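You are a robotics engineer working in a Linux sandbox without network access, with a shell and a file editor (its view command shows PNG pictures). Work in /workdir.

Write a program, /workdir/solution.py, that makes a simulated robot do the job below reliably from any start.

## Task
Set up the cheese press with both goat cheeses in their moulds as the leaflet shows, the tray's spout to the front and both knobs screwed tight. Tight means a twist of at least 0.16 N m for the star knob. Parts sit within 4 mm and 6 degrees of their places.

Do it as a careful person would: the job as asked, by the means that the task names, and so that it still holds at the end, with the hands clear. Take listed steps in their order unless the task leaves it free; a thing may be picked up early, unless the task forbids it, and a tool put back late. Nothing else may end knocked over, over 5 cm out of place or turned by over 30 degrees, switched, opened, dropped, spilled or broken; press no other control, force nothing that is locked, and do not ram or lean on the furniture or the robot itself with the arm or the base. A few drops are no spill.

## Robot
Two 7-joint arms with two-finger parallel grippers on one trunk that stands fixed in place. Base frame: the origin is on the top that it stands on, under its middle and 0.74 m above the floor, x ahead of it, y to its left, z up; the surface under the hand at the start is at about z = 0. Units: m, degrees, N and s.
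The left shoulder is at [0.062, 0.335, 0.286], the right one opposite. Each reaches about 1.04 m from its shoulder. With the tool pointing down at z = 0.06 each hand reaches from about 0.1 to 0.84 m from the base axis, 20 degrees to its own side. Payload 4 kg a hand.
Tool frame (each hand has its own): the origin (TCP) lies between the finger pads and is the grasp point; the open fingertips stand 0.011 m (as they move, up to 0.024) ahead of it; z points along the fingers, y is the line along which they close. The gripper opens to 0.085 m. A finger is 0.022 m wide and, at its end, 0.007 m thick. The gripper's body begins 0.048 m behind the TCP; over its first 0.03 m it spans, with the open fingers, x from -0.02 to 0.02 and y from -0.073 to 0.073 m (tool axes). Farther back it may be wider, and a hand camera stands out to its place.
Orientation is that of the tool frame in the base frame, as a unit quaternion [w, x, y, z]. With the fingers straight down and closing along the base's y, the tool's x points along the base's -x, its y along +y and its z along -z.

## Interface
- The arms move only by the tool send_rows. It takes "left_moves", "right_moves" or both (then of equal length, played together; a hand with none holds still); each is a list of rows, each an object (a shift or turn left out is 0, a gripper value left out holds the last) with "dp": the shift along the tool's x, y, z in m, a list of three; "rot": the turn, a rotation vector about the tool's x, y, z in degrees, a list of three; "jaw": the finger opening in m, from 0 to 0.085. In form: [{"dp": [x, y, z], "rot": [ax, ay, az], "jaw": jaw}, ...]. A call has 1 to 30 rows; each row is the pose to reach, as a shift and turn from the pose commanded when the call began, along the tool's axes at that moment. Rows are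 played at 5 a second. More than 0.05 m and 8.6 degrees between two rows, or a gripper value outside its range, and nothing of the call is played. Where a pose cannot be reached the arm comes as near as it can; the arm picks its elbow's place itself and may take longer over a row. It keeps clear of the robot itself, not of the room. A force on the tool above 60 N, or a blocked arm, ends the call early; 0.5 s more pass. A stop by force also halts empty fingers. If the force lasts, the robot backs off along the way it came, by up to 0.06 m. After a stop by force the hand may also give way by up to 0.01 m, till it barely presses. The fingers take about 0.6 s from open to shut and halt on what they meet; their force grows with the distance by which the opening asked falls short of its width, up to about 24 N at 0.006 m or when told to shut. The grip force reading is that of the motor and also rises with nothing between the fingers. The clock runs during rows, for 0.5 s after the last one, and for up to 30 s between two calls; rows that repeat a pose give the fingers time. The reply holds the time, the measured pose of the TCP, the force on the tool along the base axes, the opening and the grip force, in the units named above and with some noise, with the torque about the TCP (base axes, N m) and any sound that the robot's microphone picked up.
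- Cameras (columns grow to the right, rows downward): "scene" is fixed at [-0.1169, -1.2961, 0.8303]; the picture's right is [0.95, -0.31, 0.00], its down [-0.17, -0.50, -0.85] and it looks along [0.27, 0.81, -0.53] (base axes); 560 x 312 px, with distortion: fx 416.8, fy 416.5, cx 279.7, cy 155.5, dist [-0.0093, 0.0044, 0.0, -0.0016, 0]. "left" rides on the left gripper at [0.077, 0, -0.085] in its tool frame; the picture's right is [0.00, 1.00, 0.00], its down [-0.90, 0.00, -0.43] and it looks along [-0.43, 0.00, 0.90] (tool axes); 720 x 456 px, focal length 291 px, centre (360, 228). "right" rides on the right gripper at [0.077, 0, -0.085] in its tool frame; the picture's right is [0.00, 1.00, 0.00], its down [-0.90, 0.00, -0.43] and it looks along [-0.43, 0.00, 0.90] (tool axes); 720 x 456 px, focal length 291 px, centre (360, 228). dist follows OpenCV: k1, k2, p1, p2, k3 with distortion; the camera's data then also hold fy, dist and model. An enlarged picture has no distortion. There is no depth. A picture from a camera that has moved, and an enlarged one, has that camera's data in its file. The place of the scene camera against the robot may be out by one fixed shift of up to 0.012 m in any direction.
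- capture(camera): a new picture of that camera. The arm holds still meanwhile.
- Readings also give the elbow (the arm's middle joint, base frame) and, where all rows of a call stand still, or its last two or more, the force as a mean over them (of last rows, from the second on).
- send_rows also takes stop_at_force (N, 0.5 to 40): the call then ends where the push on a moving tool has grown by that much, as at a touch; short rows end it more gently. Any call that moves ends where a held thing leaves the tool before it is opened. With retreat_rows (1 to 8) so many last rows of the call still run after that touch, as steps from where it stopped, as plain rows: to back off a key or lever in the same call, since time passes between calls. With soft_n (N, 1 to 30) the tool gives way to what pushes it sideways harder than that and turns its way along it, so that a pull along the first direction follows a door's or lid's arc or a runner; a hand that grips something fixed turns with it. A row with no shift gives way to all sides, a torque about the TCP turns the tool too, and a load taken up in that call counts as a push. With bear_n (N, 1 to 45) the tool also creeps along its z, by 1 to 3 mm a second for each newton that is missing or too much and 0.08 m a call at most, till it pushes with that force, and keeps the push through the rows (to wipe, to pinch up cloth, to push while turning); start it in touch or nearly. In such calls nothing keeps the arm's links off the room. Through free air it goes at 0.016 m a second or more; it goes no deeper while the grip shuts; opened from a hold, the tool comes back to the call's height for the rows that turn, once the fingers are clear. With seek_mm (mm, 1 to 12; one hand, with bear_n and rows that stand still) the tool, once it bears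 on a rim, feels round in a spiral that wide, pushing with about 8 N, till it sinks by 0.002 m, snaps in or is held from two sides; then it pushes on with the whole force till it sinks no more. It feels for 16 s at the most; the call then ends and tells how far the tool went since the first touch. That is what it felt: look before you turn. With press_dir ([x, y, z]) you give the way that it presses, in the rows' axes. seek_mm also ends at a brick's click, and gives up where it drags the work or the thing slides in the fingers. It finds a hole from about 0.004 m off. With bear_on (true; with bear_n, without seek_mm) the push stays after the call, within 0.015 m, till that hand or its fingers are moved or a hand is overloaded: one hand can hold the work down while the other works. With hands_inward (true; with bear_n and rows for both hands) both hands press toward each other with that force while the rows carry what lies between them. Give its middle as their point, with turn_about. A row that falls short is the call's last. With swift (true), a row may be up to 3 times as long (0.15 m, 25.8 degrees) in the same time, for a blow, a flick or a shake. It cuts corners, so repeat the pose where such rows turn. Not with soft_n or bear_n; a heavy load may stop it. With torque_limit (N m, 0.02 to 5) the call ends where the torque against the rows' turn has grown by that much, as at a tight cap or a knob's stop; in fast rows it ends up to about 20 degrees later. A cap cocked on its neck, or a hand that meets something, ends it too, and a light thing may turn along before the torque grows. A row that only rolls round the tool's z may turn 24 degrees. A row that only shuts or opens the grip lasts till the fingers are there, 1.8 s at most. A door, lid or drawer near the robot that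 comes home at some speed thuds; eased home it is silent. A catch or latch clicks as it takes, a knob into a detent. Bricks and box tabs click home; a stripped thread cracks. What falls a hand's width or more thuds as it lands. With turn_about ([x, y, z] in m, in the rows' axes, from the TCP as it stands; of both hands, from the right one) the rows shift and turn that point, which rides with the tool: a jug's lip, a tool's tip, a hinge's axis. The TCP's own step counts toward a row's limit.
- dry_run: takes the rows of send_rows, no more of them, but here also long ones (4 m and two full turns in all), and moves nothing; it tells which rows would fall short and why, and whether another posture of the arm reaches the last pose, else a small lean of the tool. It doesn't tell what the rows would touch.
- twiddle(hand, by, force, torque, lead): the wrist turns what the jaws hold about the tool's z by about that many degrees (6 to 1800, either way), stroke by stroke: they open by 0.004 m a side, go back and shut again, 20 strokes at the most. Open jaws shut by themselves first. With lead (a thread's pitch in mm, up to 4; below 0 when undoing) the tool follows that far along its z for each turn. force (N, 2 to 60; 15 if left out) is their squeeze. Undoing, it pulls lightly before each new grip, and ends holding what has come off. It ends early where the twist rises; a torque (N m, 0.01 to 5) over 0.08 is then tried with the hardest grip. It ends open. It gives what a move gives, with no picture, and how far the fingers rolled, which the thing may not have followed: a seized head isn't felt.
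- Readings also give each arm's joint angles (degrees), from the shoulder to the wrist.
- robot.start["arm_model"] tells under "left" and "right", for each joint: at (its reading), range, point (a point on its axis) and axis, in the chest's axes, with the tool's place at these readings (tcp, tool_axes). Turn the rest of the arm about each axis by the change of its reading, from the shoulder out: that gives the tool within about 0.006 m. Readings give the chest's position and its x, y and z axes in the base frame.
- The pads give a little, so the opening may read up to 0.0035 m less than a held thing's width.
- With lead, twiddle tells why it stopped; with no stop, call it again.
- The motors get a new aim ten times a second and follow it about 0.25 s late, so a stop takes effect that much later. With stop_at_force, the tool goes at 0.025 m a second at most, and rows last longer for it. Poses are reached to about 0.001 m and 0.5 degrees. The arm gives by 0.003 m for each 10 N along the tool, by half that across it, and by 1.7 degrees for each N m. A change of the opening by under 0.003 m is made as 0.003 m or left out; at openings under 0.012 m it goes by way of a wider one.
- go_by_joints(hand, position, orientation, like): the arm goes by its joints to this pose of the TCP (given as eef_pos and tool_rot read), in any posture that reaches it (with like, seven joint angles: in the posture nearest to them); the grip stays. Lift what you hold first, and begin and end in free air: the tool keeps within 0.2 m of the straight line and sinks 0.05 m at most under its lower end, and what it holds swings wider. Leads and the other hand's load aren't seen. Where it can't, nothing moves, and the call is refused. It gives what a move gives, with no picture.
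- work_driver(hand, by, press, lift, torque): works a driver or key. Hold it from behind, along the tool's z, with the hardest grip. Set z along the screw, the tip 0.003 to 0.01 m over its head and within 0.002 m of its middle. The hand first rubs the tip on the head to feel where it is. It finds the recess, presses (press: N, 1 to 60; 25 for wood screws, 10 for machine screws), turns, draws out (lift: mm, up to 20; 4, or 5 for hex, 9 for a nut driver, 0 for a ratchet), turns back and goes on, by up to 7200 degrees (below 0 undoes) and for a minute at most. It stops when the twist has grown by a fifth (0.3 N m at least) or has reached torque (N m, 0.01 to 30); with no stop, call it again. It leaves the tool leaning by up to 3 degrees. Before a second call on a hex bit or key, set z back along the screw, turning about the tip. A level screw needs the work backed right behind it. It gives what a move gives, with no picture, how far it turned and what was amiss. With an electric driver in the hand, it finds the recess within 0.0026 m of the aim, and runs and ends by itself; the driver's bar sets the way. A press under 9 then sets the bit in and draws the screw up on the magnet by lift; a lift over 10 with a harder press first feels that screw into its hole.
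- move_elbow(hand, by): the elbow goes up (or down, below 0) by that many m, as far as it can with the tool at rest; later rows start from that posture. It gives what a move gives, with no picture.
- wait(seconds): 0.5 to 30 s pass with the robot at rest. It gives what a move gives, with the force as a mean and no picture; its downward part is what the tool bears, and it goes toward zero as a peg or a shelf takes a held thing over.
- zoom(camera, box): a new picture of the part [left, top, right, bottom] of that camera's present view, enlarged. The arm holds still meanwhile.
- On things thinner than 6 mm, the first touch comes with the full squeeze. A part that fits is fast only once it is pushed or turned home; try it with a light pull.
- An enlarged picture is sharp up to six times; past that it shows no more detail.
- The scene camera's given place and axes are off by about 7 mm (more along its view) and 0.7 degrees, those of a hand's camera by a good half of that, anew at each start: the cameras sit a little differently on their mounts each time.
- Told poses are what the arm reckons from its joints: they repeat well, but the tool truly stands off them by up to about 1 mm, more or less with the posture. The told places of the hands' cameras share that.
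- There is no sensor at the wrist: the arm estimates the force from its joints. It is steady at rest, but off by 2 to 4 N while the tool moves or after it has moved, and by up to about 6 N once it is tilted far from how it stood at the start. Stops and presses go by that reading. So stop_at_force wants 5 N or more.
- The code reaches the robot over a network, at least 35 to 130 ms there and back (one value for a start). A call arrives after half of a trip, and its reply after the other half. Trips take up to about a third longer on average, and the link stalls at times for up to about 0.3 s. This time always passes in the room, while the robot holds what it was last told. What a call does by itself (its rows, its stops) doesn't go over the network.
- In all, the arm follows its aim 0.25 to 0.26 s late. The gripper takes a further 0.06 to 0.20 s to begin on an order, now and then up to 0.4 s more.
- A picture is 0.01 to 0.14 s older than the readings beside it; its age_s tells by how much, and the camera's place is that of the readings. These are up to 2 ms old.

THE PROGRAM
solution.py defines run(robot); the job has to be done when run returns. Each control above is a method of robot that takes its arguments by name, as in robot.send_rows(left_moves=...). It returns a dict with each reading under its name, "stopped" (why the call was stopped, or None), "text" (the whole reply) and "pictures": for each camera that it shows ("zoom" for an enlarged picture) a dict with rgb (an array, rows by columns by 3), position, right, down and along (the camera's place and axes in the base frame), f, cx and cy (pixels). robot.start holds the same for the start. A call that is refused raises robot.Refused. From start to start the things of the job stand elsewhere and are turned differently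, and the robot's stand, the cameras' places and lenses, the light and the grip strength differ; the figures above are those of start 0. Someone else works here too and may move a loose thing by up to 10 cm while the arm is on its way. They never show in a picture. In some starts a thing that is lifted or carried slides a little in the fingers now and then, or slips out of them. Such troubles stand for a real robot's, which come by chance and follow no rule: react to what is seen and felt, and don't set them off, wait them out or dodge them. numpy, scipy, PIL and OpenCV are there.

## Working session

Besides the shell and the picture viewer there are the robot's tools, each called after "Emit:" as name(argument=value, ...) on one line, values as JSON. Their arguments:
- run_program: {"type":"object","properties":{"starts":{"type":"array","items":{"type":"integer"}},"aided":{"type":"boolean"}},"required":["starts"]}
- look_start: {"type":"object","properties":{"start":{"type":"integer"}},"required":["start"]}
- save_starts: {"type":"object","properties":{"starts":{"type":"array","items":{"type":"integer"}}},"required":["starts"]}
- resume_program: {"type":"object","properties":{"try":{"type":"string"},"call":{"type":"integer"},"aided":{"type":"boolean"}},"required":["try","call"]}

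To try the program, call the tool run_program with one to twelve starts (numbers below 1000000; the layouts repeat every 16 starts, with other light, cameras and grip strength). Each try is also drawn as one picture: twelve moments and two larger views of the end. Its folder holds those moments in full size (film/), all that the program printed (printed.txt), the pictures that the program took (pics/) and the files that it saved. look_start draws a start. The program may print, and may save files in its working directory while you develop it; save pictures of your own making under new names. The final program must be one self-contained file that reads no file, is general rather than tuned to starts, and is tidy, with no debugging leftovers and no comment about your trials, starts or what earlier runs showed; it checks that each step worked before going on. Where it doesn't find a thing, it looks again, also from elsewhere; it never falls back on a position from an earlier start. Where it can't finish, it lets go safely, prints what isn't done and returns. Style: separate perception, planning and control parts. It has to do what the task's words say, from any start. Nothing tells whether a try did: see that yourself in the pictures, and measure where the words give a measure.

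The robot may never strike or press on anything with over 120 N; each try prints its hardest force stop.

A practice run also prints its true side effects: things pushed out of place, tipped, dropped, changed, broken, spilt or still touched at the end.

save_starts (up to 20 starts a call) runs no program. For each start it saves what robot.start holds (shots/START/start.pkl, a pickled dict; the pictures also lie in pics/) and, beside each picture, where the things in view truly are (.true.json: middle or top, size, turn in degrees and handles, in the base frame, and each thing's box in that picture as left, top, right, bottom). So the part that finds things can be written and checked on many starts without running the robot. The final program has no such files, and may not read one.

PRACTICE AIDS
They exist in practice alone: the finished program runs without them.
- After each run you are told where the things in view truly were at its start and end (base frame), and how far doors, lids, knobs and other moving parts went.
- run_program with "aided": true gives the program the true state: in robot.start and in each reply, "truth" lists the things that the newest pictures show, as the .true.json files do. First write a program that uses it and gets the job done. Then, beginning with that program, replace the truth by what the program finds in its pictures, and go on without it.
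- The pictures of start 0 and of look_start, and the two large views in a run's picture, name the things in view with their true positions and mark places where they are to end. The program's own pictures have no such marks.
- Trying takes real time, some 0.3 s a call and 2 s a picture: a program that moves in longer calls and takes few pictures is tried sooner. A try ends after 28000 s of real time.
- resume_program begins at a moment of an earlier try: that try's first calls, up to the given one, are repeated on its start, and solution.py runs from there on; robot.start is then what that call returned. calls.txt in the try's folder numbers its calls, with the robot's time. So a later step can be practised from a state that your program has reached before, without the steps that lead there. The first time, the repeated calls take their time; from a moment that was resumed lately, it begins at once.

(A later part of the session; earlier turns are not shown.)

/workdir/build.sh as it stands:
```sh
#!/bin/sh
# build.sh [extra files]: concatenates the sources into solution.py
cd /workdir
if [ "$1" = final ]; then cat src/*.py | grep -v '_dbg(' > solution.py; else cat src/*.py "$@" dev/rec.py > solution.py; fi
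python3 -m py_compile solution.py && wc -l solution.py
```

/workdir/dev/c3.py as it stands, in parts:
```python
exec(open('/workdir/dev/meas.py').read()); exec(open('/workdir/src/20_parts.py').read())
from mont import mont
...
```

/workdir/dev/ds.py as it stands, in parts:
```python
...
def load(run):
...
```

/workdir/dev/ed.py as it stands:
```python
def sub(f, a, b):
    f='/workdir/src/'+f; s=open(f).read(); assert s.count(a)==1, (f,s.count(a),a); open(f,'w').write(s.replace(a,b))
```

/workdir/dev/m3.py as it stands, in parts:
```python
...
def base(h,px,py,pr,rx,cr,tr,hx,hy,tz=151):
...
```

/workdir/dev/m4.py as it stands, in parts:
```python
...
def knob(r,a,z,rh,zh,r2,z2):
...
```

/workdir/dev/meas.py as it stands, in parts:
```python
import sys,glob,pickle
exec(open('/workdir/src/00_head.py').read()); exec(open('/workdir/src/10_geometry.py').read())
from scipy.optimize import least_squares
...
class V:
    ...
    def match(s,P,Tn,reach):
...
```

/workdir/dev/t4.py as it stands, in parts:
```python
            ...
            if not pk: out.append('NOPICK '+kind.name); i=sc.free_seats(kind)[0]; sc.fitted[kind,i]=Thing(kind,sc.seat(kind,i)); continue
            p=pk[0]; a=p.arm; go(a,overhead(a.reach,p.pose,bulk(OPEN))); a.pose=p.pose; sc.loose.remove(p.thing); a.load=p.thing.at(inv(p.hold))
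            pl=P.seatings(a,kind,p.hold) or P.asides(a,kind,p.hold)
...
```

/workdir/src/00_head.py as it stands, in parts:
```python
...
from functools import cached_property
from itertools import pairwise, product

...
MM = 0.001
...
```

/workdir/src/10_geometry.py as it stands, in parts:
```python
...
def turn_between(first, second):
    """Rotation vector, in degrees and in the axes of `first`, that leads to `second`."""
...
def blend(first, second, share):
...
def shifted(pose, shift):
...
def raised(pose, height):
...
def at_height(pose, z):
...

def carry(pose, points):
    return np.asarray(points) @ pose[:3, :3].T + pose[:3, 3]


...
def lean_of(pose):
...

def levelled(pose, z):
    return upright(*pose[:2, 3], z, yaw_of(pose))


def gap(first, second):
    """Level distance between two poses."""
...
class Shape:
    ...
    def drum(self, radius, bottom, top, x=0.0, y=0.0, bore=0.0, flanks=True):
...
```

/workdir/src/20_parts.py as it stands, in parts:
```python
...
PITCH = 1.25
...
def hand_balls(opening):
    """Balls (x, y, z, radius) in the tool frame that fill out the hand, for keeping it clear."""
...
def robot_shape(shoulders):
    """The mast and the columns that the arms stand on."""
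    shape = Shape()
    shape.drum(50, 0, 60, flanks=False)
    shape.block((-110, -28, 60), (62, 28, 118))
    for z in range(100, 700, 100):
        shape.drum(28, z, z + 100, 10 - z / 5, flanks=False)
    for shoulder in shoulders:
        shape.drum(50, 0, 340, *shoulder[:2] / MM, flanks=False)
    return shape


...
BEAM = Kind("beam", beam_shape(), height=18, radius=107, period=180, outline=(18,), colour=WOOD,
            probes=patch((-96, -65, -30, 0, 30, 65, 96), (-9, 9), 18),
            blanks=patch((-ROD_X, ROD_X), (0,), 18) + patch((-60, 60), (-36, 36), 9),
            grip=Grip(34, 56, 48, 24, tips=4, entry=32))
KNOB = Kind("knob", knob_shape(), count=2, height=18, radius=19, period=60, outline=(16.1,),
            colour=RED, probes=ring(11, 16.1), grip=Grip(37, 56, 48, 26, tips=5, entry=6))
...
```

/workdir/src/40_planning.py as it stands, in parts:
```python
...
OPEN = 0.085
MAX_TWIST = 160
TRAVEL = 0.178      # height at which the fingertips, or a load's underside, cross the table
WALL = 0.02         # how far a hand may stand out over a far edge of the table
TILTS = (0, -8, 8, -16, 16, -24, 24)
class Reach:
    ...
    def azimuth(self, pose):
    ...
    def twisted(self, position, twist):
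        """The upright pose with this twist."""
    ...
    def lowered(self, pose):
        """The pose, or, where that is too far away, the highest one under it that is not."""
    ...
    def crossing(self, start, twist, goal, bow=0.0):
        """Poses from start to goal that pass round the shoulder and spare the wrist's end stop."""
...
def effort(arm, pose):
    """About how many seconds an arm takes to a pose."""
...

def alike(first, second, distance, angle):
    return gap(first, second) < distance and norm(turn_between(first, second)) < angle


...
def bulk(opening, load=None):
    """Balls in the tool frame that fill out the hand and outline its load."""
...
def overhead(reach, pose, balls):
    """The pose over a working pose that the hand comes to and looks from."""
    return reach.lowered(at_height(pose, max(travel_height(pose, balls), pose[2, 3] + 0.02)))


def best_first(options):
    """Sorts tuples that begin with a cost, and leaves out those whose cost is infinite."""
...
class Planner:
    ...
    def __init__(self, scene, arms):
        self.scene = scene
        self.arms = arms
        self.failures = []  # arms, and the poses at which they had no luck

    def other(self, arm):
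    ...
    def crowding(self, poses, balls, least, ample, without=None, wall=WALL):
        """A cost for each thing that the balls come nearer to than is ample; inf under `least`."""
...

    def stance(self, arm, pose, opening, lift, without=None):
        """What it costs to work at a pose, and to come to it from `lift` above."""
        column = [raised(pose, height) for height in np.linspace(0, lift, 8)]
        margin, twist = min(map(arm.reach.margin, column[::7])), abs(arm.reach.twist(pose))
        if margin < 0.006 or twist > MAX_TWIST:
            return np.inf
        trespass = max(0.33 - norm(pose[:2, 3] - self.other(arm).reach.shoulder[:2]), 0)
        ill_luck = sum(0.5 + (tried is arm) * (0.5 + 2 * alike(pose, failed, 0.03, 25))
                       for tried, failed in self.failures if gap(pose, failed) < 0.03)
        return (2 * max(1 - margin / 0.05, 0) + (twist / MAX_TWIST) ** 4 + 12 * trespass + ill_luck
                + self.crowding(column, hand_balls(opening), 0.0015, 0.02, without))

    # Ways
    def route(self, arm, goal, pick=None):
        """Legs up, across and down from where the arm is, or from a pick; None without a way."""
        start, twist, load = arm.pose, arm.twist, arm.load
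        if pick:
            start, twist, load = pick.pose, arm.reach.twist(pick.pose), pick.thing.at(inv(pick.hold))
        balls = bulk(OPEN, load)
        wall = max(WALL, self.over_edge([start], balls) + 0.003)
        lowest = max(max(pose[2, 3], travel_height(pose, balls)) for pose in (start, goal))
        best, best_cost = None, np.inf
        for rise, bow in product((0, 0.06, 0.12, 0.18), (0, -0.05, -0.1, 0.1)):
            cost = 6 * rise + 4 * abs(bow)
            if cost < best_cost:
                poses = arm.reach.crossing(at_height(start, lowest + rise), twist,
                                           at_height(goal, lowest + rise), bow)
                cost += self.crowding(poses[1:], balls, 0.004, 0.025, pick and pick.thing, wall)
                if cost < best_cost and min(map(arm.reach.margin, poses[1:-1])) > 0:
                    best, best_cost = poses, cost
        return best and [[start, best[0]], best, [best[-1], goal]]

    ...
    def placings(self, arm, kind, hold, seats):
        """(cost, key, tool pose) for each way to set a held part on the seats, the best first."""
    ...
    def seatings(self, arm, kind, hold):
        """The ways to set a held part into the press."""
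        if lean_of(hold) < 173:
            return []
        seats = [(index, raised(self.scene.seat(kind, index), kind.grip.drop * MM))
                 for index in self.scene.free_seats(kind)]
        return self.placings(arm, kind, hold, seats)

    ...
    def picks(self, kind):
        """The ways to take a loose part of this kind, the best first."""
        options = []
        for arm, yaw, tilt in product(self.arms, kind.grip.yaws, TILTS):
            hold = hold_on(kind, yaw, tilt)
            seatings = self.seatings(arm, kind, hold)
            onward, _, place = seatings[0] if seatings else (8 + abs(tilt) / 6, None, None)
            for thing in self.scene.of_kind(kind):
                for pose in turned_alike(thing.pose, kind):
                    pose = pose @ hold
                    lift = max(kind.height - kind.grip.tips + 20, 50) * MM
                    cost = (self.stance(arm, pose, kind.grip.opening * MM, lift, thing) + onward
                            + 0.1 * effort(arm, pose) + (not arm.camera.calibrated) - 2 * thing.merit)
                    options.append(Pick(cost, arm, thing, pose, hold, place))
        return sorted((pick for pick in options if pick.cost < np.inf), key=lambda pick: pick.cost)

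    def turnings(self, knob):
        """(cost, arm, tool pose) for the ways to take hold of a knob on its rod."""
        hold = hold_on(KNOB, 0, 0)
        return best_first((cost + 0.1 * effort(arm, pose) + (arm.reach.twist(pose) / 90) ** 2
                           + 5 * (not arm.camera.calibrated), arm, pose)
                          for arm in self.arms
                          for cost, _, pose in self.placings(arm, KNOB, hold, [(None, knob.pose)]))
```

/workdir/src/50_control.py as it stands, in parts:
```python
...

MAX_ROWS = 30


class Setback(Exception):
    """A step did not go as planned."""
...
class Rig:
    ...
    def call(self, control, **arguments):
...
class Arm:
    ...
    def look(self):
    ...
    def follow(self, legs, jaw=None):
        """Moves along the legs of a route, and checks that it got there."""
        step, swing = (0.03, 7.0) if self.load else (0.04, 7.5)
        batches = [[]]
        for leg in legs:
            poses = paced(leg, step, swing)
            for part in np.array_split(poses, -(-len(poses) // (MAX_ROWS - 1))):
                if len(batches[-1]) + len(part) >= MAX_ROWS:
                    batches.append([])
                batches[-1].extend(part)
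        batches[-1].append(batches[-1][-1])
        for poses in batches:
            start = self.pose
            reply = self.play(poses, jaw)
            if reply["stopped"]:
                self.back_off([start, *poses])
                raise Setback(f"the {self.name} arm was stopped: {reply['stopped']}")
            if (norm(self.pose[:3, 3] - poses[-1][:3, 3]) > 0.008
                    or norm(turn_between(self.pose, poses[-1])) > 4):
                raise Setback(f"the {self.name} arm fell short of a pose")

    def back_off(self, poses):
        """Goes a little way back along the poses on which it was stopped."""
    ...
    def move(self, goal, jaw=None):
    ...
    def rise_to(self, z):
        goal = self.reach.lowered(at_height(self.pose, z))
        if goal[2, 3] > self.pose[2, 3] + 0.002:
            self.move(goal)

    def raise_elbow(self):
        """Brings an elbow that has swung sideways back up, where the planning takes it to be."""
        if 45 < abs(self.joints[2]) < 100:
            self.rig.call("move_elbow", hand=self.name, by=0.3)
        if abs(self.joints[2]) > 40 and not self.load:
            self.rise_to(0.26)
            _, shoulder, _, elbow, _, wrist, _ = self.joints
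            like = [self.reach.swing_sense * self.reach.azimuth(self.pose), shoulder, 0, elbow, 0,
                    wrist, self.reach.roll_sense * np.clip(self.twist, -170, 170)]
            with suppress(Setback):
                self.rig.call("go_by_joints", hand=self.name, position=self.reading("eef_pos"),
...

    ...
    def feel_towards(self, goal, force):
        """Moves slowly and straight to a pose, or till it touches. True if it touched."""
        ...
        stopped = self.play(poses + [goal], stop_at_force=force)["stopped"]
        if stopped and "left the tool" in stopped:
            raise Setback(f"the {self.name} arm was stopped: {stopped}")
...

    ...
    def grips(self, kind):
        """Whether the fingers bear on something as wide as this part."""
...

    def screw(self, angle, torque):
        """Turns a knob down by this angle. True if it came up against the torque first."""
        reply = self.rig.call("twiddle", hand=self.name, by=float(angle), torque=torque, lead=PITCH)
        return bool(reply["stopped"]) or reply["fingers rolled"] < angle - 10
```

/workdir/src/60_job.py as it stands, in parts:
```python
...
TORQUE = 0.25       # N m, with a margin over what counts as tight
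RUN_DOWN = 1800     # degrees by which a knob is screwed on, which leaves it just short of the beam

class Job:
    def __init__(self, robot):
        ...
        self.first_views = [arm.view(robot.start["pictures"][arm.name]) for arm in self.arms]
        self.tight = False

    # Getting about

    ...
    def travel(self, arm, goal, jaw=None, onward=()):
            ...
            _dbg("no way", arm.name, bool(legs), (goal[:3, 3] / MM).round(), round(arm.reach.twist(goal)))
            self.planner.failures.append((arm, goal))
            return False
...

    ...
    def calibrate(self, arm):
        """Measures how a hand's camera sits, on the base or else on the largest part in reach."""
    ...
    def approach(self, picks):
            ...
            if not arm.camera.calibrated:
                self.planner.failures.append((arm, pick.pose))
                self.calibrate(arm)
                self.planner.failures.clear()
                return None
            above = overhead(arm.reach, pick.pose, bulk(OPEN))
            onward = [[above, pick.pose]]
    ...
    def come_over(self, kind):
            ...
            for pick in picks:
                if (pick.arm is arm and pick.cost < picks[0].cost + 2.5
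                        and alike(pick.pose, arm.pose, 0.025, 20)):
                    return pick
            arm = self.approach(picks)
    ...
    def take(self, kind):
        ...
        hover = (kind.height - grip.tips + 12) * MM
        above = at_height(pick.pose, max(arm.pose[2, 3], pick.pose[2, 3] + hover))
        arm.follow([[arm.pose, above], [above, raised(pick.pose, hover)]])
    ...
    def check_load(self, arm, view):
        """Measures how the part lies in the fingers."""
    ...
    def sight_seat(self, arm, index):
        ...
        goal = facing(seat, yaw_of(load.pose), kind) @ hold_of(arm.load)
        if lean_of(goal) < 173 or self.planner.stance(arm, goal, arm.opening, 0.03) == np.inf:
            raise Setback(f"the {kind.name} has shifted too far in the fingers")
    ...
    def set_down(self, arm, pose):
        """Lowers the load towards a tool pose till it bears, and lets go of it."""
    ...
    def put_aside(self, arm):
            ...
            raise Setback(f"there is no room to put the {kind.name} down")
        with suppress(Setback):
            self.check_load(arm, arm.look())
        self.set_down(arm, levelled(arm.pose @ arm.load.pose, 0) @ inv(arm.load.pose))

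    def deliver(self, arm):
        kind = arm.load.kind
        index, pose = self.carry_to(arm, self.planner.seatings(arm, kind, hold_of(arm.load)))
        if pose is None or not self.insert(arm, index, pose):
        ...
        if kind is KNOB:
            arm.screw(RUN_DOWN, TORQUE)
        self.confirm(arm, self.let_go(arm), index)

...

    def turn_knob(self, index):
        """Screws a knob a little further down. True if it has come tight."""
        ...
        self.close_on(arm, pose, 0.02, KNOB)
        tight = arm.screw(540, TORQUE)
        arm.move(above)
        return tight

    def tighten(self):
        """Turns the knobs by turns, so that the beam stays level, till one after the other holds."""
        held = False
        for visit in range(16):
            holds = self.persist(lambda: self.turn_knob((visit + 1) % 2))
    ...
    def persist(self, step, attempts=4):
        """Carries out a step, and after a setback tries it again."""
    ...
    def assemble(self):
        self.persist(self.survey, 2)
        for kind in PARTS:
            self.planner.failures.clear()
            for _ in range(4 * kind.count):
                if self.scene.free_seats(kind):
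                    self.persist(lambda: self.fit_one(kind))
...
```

```bash
cd /workdir; cat > /tmp/e.py <<'EOF'
exec(open('/workdir/dev/ed.py').read())
sub('10_geometry.py','''def carry(pose, points):''','''def withdrawn(pose, z):
    """A tool's pose taken to another height: straight up or, if it is tilted, along its fingers."""
    way = pose[:3, 2] if tilted(pose) else np.array([0, 0, 1])
    return shifted(pose, way * (z - pose[2, 3]) / way[2])


def carry(pose, points):''')
sub('10_geometry.py','''def levelled(pose, z):''','''def tilted(tool):
    return lean_of(tool) < 173


def levelled(pose, z):''')
sub('20_parts.py','''        shape.drum(50, 0, 340, *shoulder[:2] / MM, flanks=False)
''','''        shape.drum(55, 0, 340, *shoulder[:2] / MM, flanks=False)
        shape.drum(78, 230, 340, *shoulder[:2] / MM, flanks=False)
''')
P='40_planning.py'
sub(P,'''MAX_TWIST = 160
''','''MAX_TWIST = 160
STROKE = 240        # degrees through which a hand rolls on a knob
''')
sub(P,'''reach.lowered(at_height(pose, max(travel_height''','''reach.lowered(withdrawn(pose, max(travel_height''')
sub(P,'''def alike(first, second, distance, angle):
    return gap(first, second) < distance and norm(turn_between(first, second)) < angle
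''','''def in_line(pose, other):
    """Whether a hand passes close by the other pose on its way down to this one."""
    return gap(withdrawn(pose, other[2, 3]), other) < 0.025
''')
sub(P,'''        self.failures = []  # arms, and the poses at which they had no luck
''','''        self.failures = []  # arms, the poses at which they had no luck, and the cost of a repeat
''')
sub(P,'''        column = [raised(pose, height) for height in np.linspace(0, lift, 8)]
        margin, twist = min(map(arm.reach.margin, column[::7])), abs(arm.reach.twist(pose))
        if margin < 0.006 or twist > MAX_TWIST:
            return np.inf
        trespass = max(0.33 - norm(pose[:2, 3] - self.other(arm).reach.shoulder[:2]), 0)
        ill_luck = sum(0.5 + (tried is arm) * (0.5 + 2 * alike(pose, failed, 0.03, 25))
                       for tried, failed in self.failures if gap(pose, failed) < 0.03)
        return (2 * max(1 - margin / 0.05, 0) + (twist / MAX_TWIST) ** 4 + 12 * trespass + ill_luck
                + self.crowding(column, hand_balls(opening), 0.0015, 0.02, without))
''','''        margin = min(arm.reach.margin(pose), arm.reach.margin(raised(pose, lift)))
        twist, balls = abs(arm.reach.twist(pose)), hand_balls(opening)
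        if margin < 0.006 or twist > MAX_TWIST:
            return np.inf
        top = overhead(arm.reach, pose, balls)
        column = [blend(pose, top, share ** 2) for share in np.linspace(0, 1, 8)]
        trespass = max(0.33 - norm(pose[:2, 3] - self.other(arm).reach.shoulder[:2]), 0)
        return (2 * max(1 - margin / 0.05, 0) + (twist / MAX_TWIST) ** 4 + 12 * trespass
                + self.ill_luck(arm, pose) + self.crowding(column, balls, 0.0015, 0.02, without))
''')
sub(P,'''    def stance(self, arm''','''    def ill_luck(self, arm, pose):
        """A cost for being like the poses that have failed."""
        return sum(0.5 + (tried is arm) * cost * np.exp(-(norm(turn_between(pose, failed)) / 18) ** 2)
                   for tried, failed, cost in self.failures if in_line(pose, failed))

    def stance(self, arm''')
sub(P,'''arm.reach.crossing(at_height(start, lowest + rise), twist,
                                           at_height(goal, lowest + rise), bow)''','''arm.reach.crossing(withdrawn(start, lowest + rise), twist,
                                           withdrawn(goal, lowest + rise), bow)''')
sub(P,'''        if lean_of(hold) < 173:
''','''        if tilted(hold):
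''')
sub(P,'''+ 0.1 * effort(arm, pose) + (not arm.camera.calibrated) - 2 * thing.merit)''','''+ 0.1 * effort(arm, pose) - 2 * thing.merit
                            + 15 * (not arm.camera.calibrated))''')
sub(P,'''        return best_first((cost + 0.1 * effort(arm, pose) + (arm.reach.twist(pose) / 90) ** 2
                           + 5 * (not arm.camera.calibrated), arm, pose)
                          for arm in self.arms
                          for cost, _, pose in self.placings(arm, KNOB, hold, [(None, knob.pose)]))
''','''        return best_first((cost + 0.4 * effort(arm, pose) + 15 * (not arm.camera.calibrated), arm, pose)
                          for arm in self.arms
                          for cost, _, pose in self.placings(arm, KNOB, hold, [(None, knob.pose)]))

    def roll_range(self, arm):
        """The twists between which a hand on a knob can roll freely."""
        def free(twist):
            pose = arm.reach.twisted(arm.pose[:3, 3], twist)
            return self.crowding([pose], hand_balls(KNOB.grip.opening * MM), 0.0015, 0.02) < np.inf

        return [[arm.twist, *takewhile(free, np.linspace(arm.twist, end, 12))][-1]
                for end in (-STROKE / 2, STROKE / 2)]
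''')
sub('00_head.py','pairwise, product','pairwise, product, takewhile')
C='50_control.py'
sub(C,'''                self.back_off([start, *poses])
''','''                if LOST not in reply["stopped"]:
                    self.back_off([start, *poses])
''')
sub(C,'''MAX_ROWS = 30
''','''MAX_ROWS = 30
LOST, TIGHT = "left the tool", "torque asked for"   # from the reasons given for a stop
''')
sub(C,'"left the tool" in stopped','LOST in stopped')
sub(C,'self.reach.lowered(at_height(self.pose, z))','self.reach.lowered(withdrawn(self.pose, z))')
sub(C,'''            self.rise_to(0.26)
            _, shoulder, _, elbow, _, wrist, _ = self.joints
            like = [self.reach.swing_sense * self.reach.azimuth(self.pose), shoulder, 0, elbow, 0,
                    wrist, self.reach.roll_sense * np.clip(self.twist, -170, 170)]
''','''            with suppress(Setback):
                self.rise_to(0.3)
                self.roll_to(np.clip(self.twist, -140, 140))
            _, shoulder, _, elbow, _, wrist, _ = self.joints
            like = [self.reach.swing_sense * self.reach.azimuth(self.pose), shoulder, 0, elbow, 0,
                    wrist, self.reach.roll_sense * self.reach.twist(self.pose)]
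''')
sub(C,'''    def raise_elbow(self):''','''    def roll_to(self, twist):
        """Turns the hand about its own axis."""
        angle = self.twist - twist
        angles = [*np.linspace(0, angle, int(abs(angle) / 20) + 2)[1:], angle]
        rows = [{"rot": [0.0, 0.0, float(angle)]} for angle in angles]
        if abs(angle) > 5 and self.rig.call("send_rows", **{f"{self.name}_moves": rows})["stopped"]:
            raise Setback(f"the {self.name} hand was stopped as it turned")

    def raise_elbow(self):''')
s=open('/workdir/src/'+C).read(); i=s.index('    def screw(')
open('/workdir/src/'+C,'w').write(s[:i]+'''    def screw(self, angle, torque):
        """Turns a knob down and lets go of it. Gives the angle, and whether it reached the torque."""
        reply = self.rig.call("twiddle", hand=self.name, by=float(angle), torque=torque, lead=PITCH)
        if reply["stopped"] and TIGHT not in reply["stopped"]:
            raise Setback(f"a knob could not be turned: {reply['stopped']}")
        return reply["fingers rolled"], bool(reply["stopped"])
''')
J='60_job.py'
sub(J,'RUN_DOWN = 1800 ','RUN_DOWN = 1920 ')
sub(J,'''        self.tight = False

''','''        self.turned = [0.0] * KNOB.count
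        self.tight = False

''')
sub(J,'self.planner.failures.append((arm, goal))','self.planner.failures.append((arm, goal, 12))')
sub(J,'''                self.planner.failures.append((arm, pick.pose))
                self.calibrate(arm)
                self.planner.failures.clear()
                return None
''','''                self.calibrate(arm)
                return None
''')
sub(J,'''                if (pick.arm is arm and pick.cost < picks[0].cost + 2.5
                        and alike(pick.pose, arm.pose, 0.025, 20)):''','''                if (pick.arm is arm and pick.cost < picks[0].cost + 2.5
                        and in_line(pick.pose, arm.pose)
                        and norm(turn_between(pick.pose, arm.pose)) < 7.8):''')
sub(J,'''        self.planner.failures.append((arm, pick.pose))
        hover''','''        self.planner.failures.append((arm, pick.pose, 3))
        hover''')
sub(J,'above = at_height(pick.pose, max(','above = withdrawn(pick.pose, max(')
sub(J,'if lean_of(goal) < 173 or','if tilted(goal) or')
sub(J,'''        with suppress(Setback):
            self.check_load(arm, arm.look())
        self.set_down(arm, levelled(arm.pose @ arm.load.pose, 0) @ inv(arm.load.pose))
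''','''        spot = levelled(pose @ arm.load.pose, 0)
        with suppress(Setback):
            self.check_load(arm, arm.look())
        self.set_down(arm, spot @ inv(arm.load.pose))
''')
sub(J,'''            arm.screw(RUN_DOWN, TORQUE)
''','''            self.turned[index] = 0.0
            with suppress(Setback):
                self.screw_down(arm, index)
''')
sub(J,'''    def turn_knob(self, index):''','''    def screw_down(self, arm, index):
        """Runs a knob down to the beam or, once there, turns it a stroke on. True if it is tight."""
        low, high = self.planner.roll_range(arm)
        goal = max(RUN_DOWN, self.turned[index] + STROKE)
        while self.turned[index] < goal - 20:
            if not arm.grips(KNOB) or arm.twist < low + 30:
                arm.roll_to(high)
            stroke = np.clip(arm.twist - low, 10, goal - self.turned[index])
            angle, tight = arm.screw(stroke, TORQUE)
            self.turned[index] += angle
            if tight:
                return True
            if angle < 10:
                raise Setback("a knob does not turn")
        return False

    def turn_knob(self, index):''')
sub(J,'''        tight = arm.screw(540, TORQUE)
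        arm.move(above)
        return tight
''','''        tight = self.screw_down(arm, index)
        knob.pose = at_height(knob.pose, knob.pose[2, 3] + arm.pose[2, 3] - pose[2, 3])
        arm.move(overhead(arm.reach, raised(arm.pose, 0.02), bulk(OPEN)))
        if tight and knob.pose[2, 3] > scene.fitted[BEAM, 0].pose[2, 3] + (BEAM.height + 4) * MM:
            raise Setback("a knob has jammed above the beam")
        return tight
''')
sub(J,'''        self.persist(self.survey, 2)
''','''        self.persist(self.survey, 2)
        for arm in sorted(self.arms, key=lambda arm: gap(arm.pose, self.scene.base.pose)):
            with suppress(Setback):
                self.persist(lambda: self.calibrate(arm), 1)
''')
sub(J,'''        held = False
''','''        self.planner.failures.clear()
        held = False
''')
EOF
python3 /tmp/e.py && ./build.sh && time python3 dev/t4.py 2 4 8 9 12 14
```

```text
2156 solution.py
2 10s face286 lcal1 rcal1 ~11 tr:r1.9/t2 pl:r1.9 mo:l0.2 mo:r2.3 ch:r2.0 ch:r3.7 fo:r1.6 fo:r1.6 gap0.17 NOPLACE beam NOPICK beam kn:r0.2 kn:l2.1
4 9s face247 lcal0 rcal1 ~10 tr:r2.2/t2 pl:r1.7 mo:r1.3 gap0.18 gap0.18 mo:r2.1 ch:r1.8 ch:r1.9 fo:r1.6 fo:r1.7 be:r0.2 kn:r0.1 gap0.15 ~5 kn:l13.9/t16>aside kn:r0.4
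8 10s face286 lcal1 rcal1 ~11 tr:l2.6/t2 pl:l0.8 mo:l0.2 mo:l0.3 gap0.20 gap0.20 ch:l3.5 gap0.17 gap0.17 ch:l3.8 fo:l1.6 gap0.20 gap0.20 fo:l3.4 gap0.15 ~7 be:r16.7/t24>aside be:r0.2 kn:r0.2 kn:r0.2
9 8s face190 lcal1 rcal1 ~15 tr:r2.3/t2 pl:l0.8 mo:l0.2 mo:l0.2 ch:r1.8 ch:r1.9 fo:r1.6 gap0.14 gap0.14 fo:l5.4 be:l1.3 kn:r0.2 kn:r0.2
12 9s face230 lcal1 rcal1 ~10 tr:l2.0/t2 pl:r2.2 mo:l0.1 mo:l0.2 ch:r1.8 ch:r1.9 fo:r1.6 fo:r1.7 gap0.18 ~5 be:l13.3/t16>aside be:l0.0 kn:r0.1 kn:r0.2
14 11s face149 lcal1 rcal1 ~10 tr:l1.9/t2 pl:l0.8 mo:l0.3 mo:r1.4 ch:r1.9 ch:r1.9 fo:r1.6 ~5 fo:r11.1/t16>aside fo:r1.5 gap0.20 NOPLACE beam NOPICK beam kn:r0.2 kn:l9.7>aside kn:r0.5
real	0m58.124s
user	0m57.644s
sys	0m0.400s
```

```bash
cd /workdir; sed -i 's/sc.loose.remove(p.thing)/sc.take_up(p.thing)/' dev/t4.py; python3 dev/t4.py 2 14 8 12
```

```text
2 11s face286 lcal1 rcal1 ~11 tr:r1.9/t2 pl:r1.9 mo:l0.2 mo:r2.3 ch:r2.0 ch:r3.7 fo:r1.6 fo:r1.6 gap0.17 gap0.14 ~2 be:l12.9/t8>aside be:l0.1 kn:r0.2 kn:l2.1
8 11s face286 lcal1 rcal1 ~11 tr:l2.6/t2 pl:l0.8 mo:l0.2 mo:l0.3 gap0.20 gap0.20 ch:l3.5 gap0.17 gap0.17 ch:l3.8 fo:l1.6 gap0.20 gap0.20 fo:l3.4 gap0.15 ~7 be:r16.7/t24>aside be:r0.1 kn:r0.2 kn:r0.2
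12 11s face230 lcal1 rcal1 ~10 tr:l2.0/t2 pl:r2.2 mo:l0.1 mo:l0.2 ch:r1.8 ch:r1.9 fo:r1.6 fo:r1.7 gap0.18 ~5 be:l13.3/t16>aside be:l0.1 kn:r0.1 kn:r0.2
14 11s face149 lcal1 rcal1 ~10 tr:l1.9/t2 pl:l0.8 mo:l0.3 mo:r1.4 ch:r1.9 ch:r1.9 fo:r1.6 ~5 fo:r11.1/t16>aside fo:r1.5 gap0.20 gap0.16 ~5 be:l13.4/t16>aside be:l0.1 kn:r0.2 kn:l9.7>aside kn:r0.4
```

View /workdir/dev/a.png

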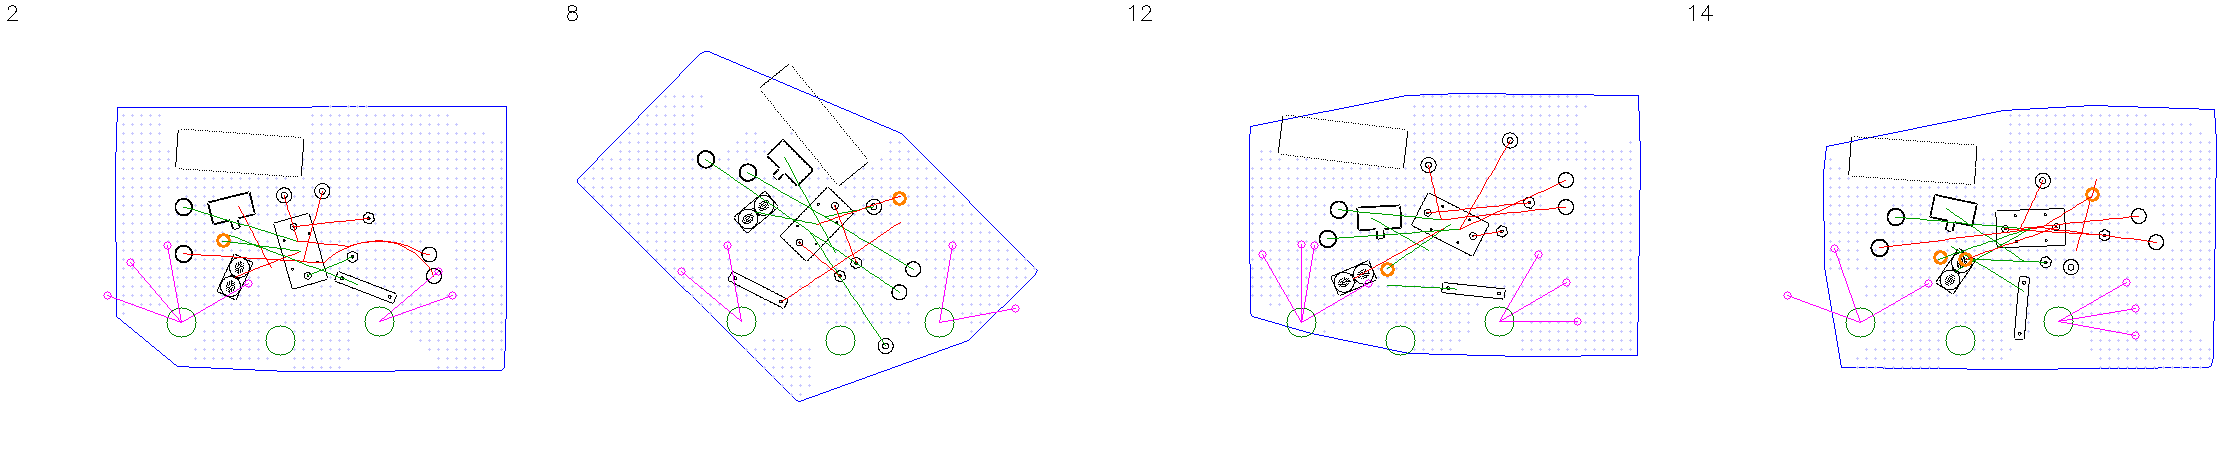

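```bash
cd /workdir; cat > dev/lint.py <<'EOF'
import ast,builtins,sys,re
src=open('/workdir/solution.py').read(); t=ast.parse(src)
defs=set(dir(builtins))
for n in ast.walk(t):
    if isinstance(n,(ast.FunctionDef,ast.ClassDef)): defs.add(n.name)
    elif isinstance(n,ast.Name) and isinstance(n.ctx,ast.Store): defs.add(n.id)
    elif isinstance(n,ast.arg): defs.add(n.arg)
    elif isinstance(n,ast.alias): defs.add((n.asname or n.name).split('.')[0])
    elif isinstance(n,ast.ExceptHandler) and n.name: defs.add(n.name)
print('undefined',{n.id for n in ast.walk(t) if isinstance(n,ast.Name) and n.id not in defs})
names=[n.name for n in ast.walk(t) if isinstance(n,(ast.FunctionDef,ast.ClassDef))]+[x.id for n in t.body if isinstance(n,ast.Assign) for g in n.targets for x in ast.walk(g) if isinstance(x,ast.Name)]
print('unused',[n for n in names if len(re.findall(r'\b'+n+r'\b',src))<2 and not n.startswith('__')])
attrs={n.attr for n in ast.walk(t) if isinstance(n,ast.Attribute) and isinstance(n.ctx,ast.Store)}|defs
print('attrs?',sorted({n.attr for n in ast.walk(t) if isinstance(n,ast.Attribute) and n.attr not in attrs and re.match(r'(self|arm|scene|self\.\w+|arm\.\w+|idle)$',ast.unparse(n.value))}))
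EOF
./build.sh && python3 dev/lint.py; grep -n "failures" src/*.py
```

```text
2156 solution.py
undefined set()
unused []
attrs? ['append', 'pop', 'remove', 'update']
src/40_planning.py:169:        self.failures = []  # arms, the poses at which they had no luck, and the cost of a repeat
src/40_planning.py:194:                   for tried, failed, cost in self.failures if in_line(pose, failed))
src/60_job.py:43:            self.planner.failures.append((arm, goal, 12))
src/60_job.py:142:        self.planner.failures.append((arm, pick.pose, 3))
src/60_job.py:162:        self.planner.failures.pop()
src/60_job.py:325:        self.planner.failures.clear()
src/60_job.py:378:            self.planner.failures.clear()
```

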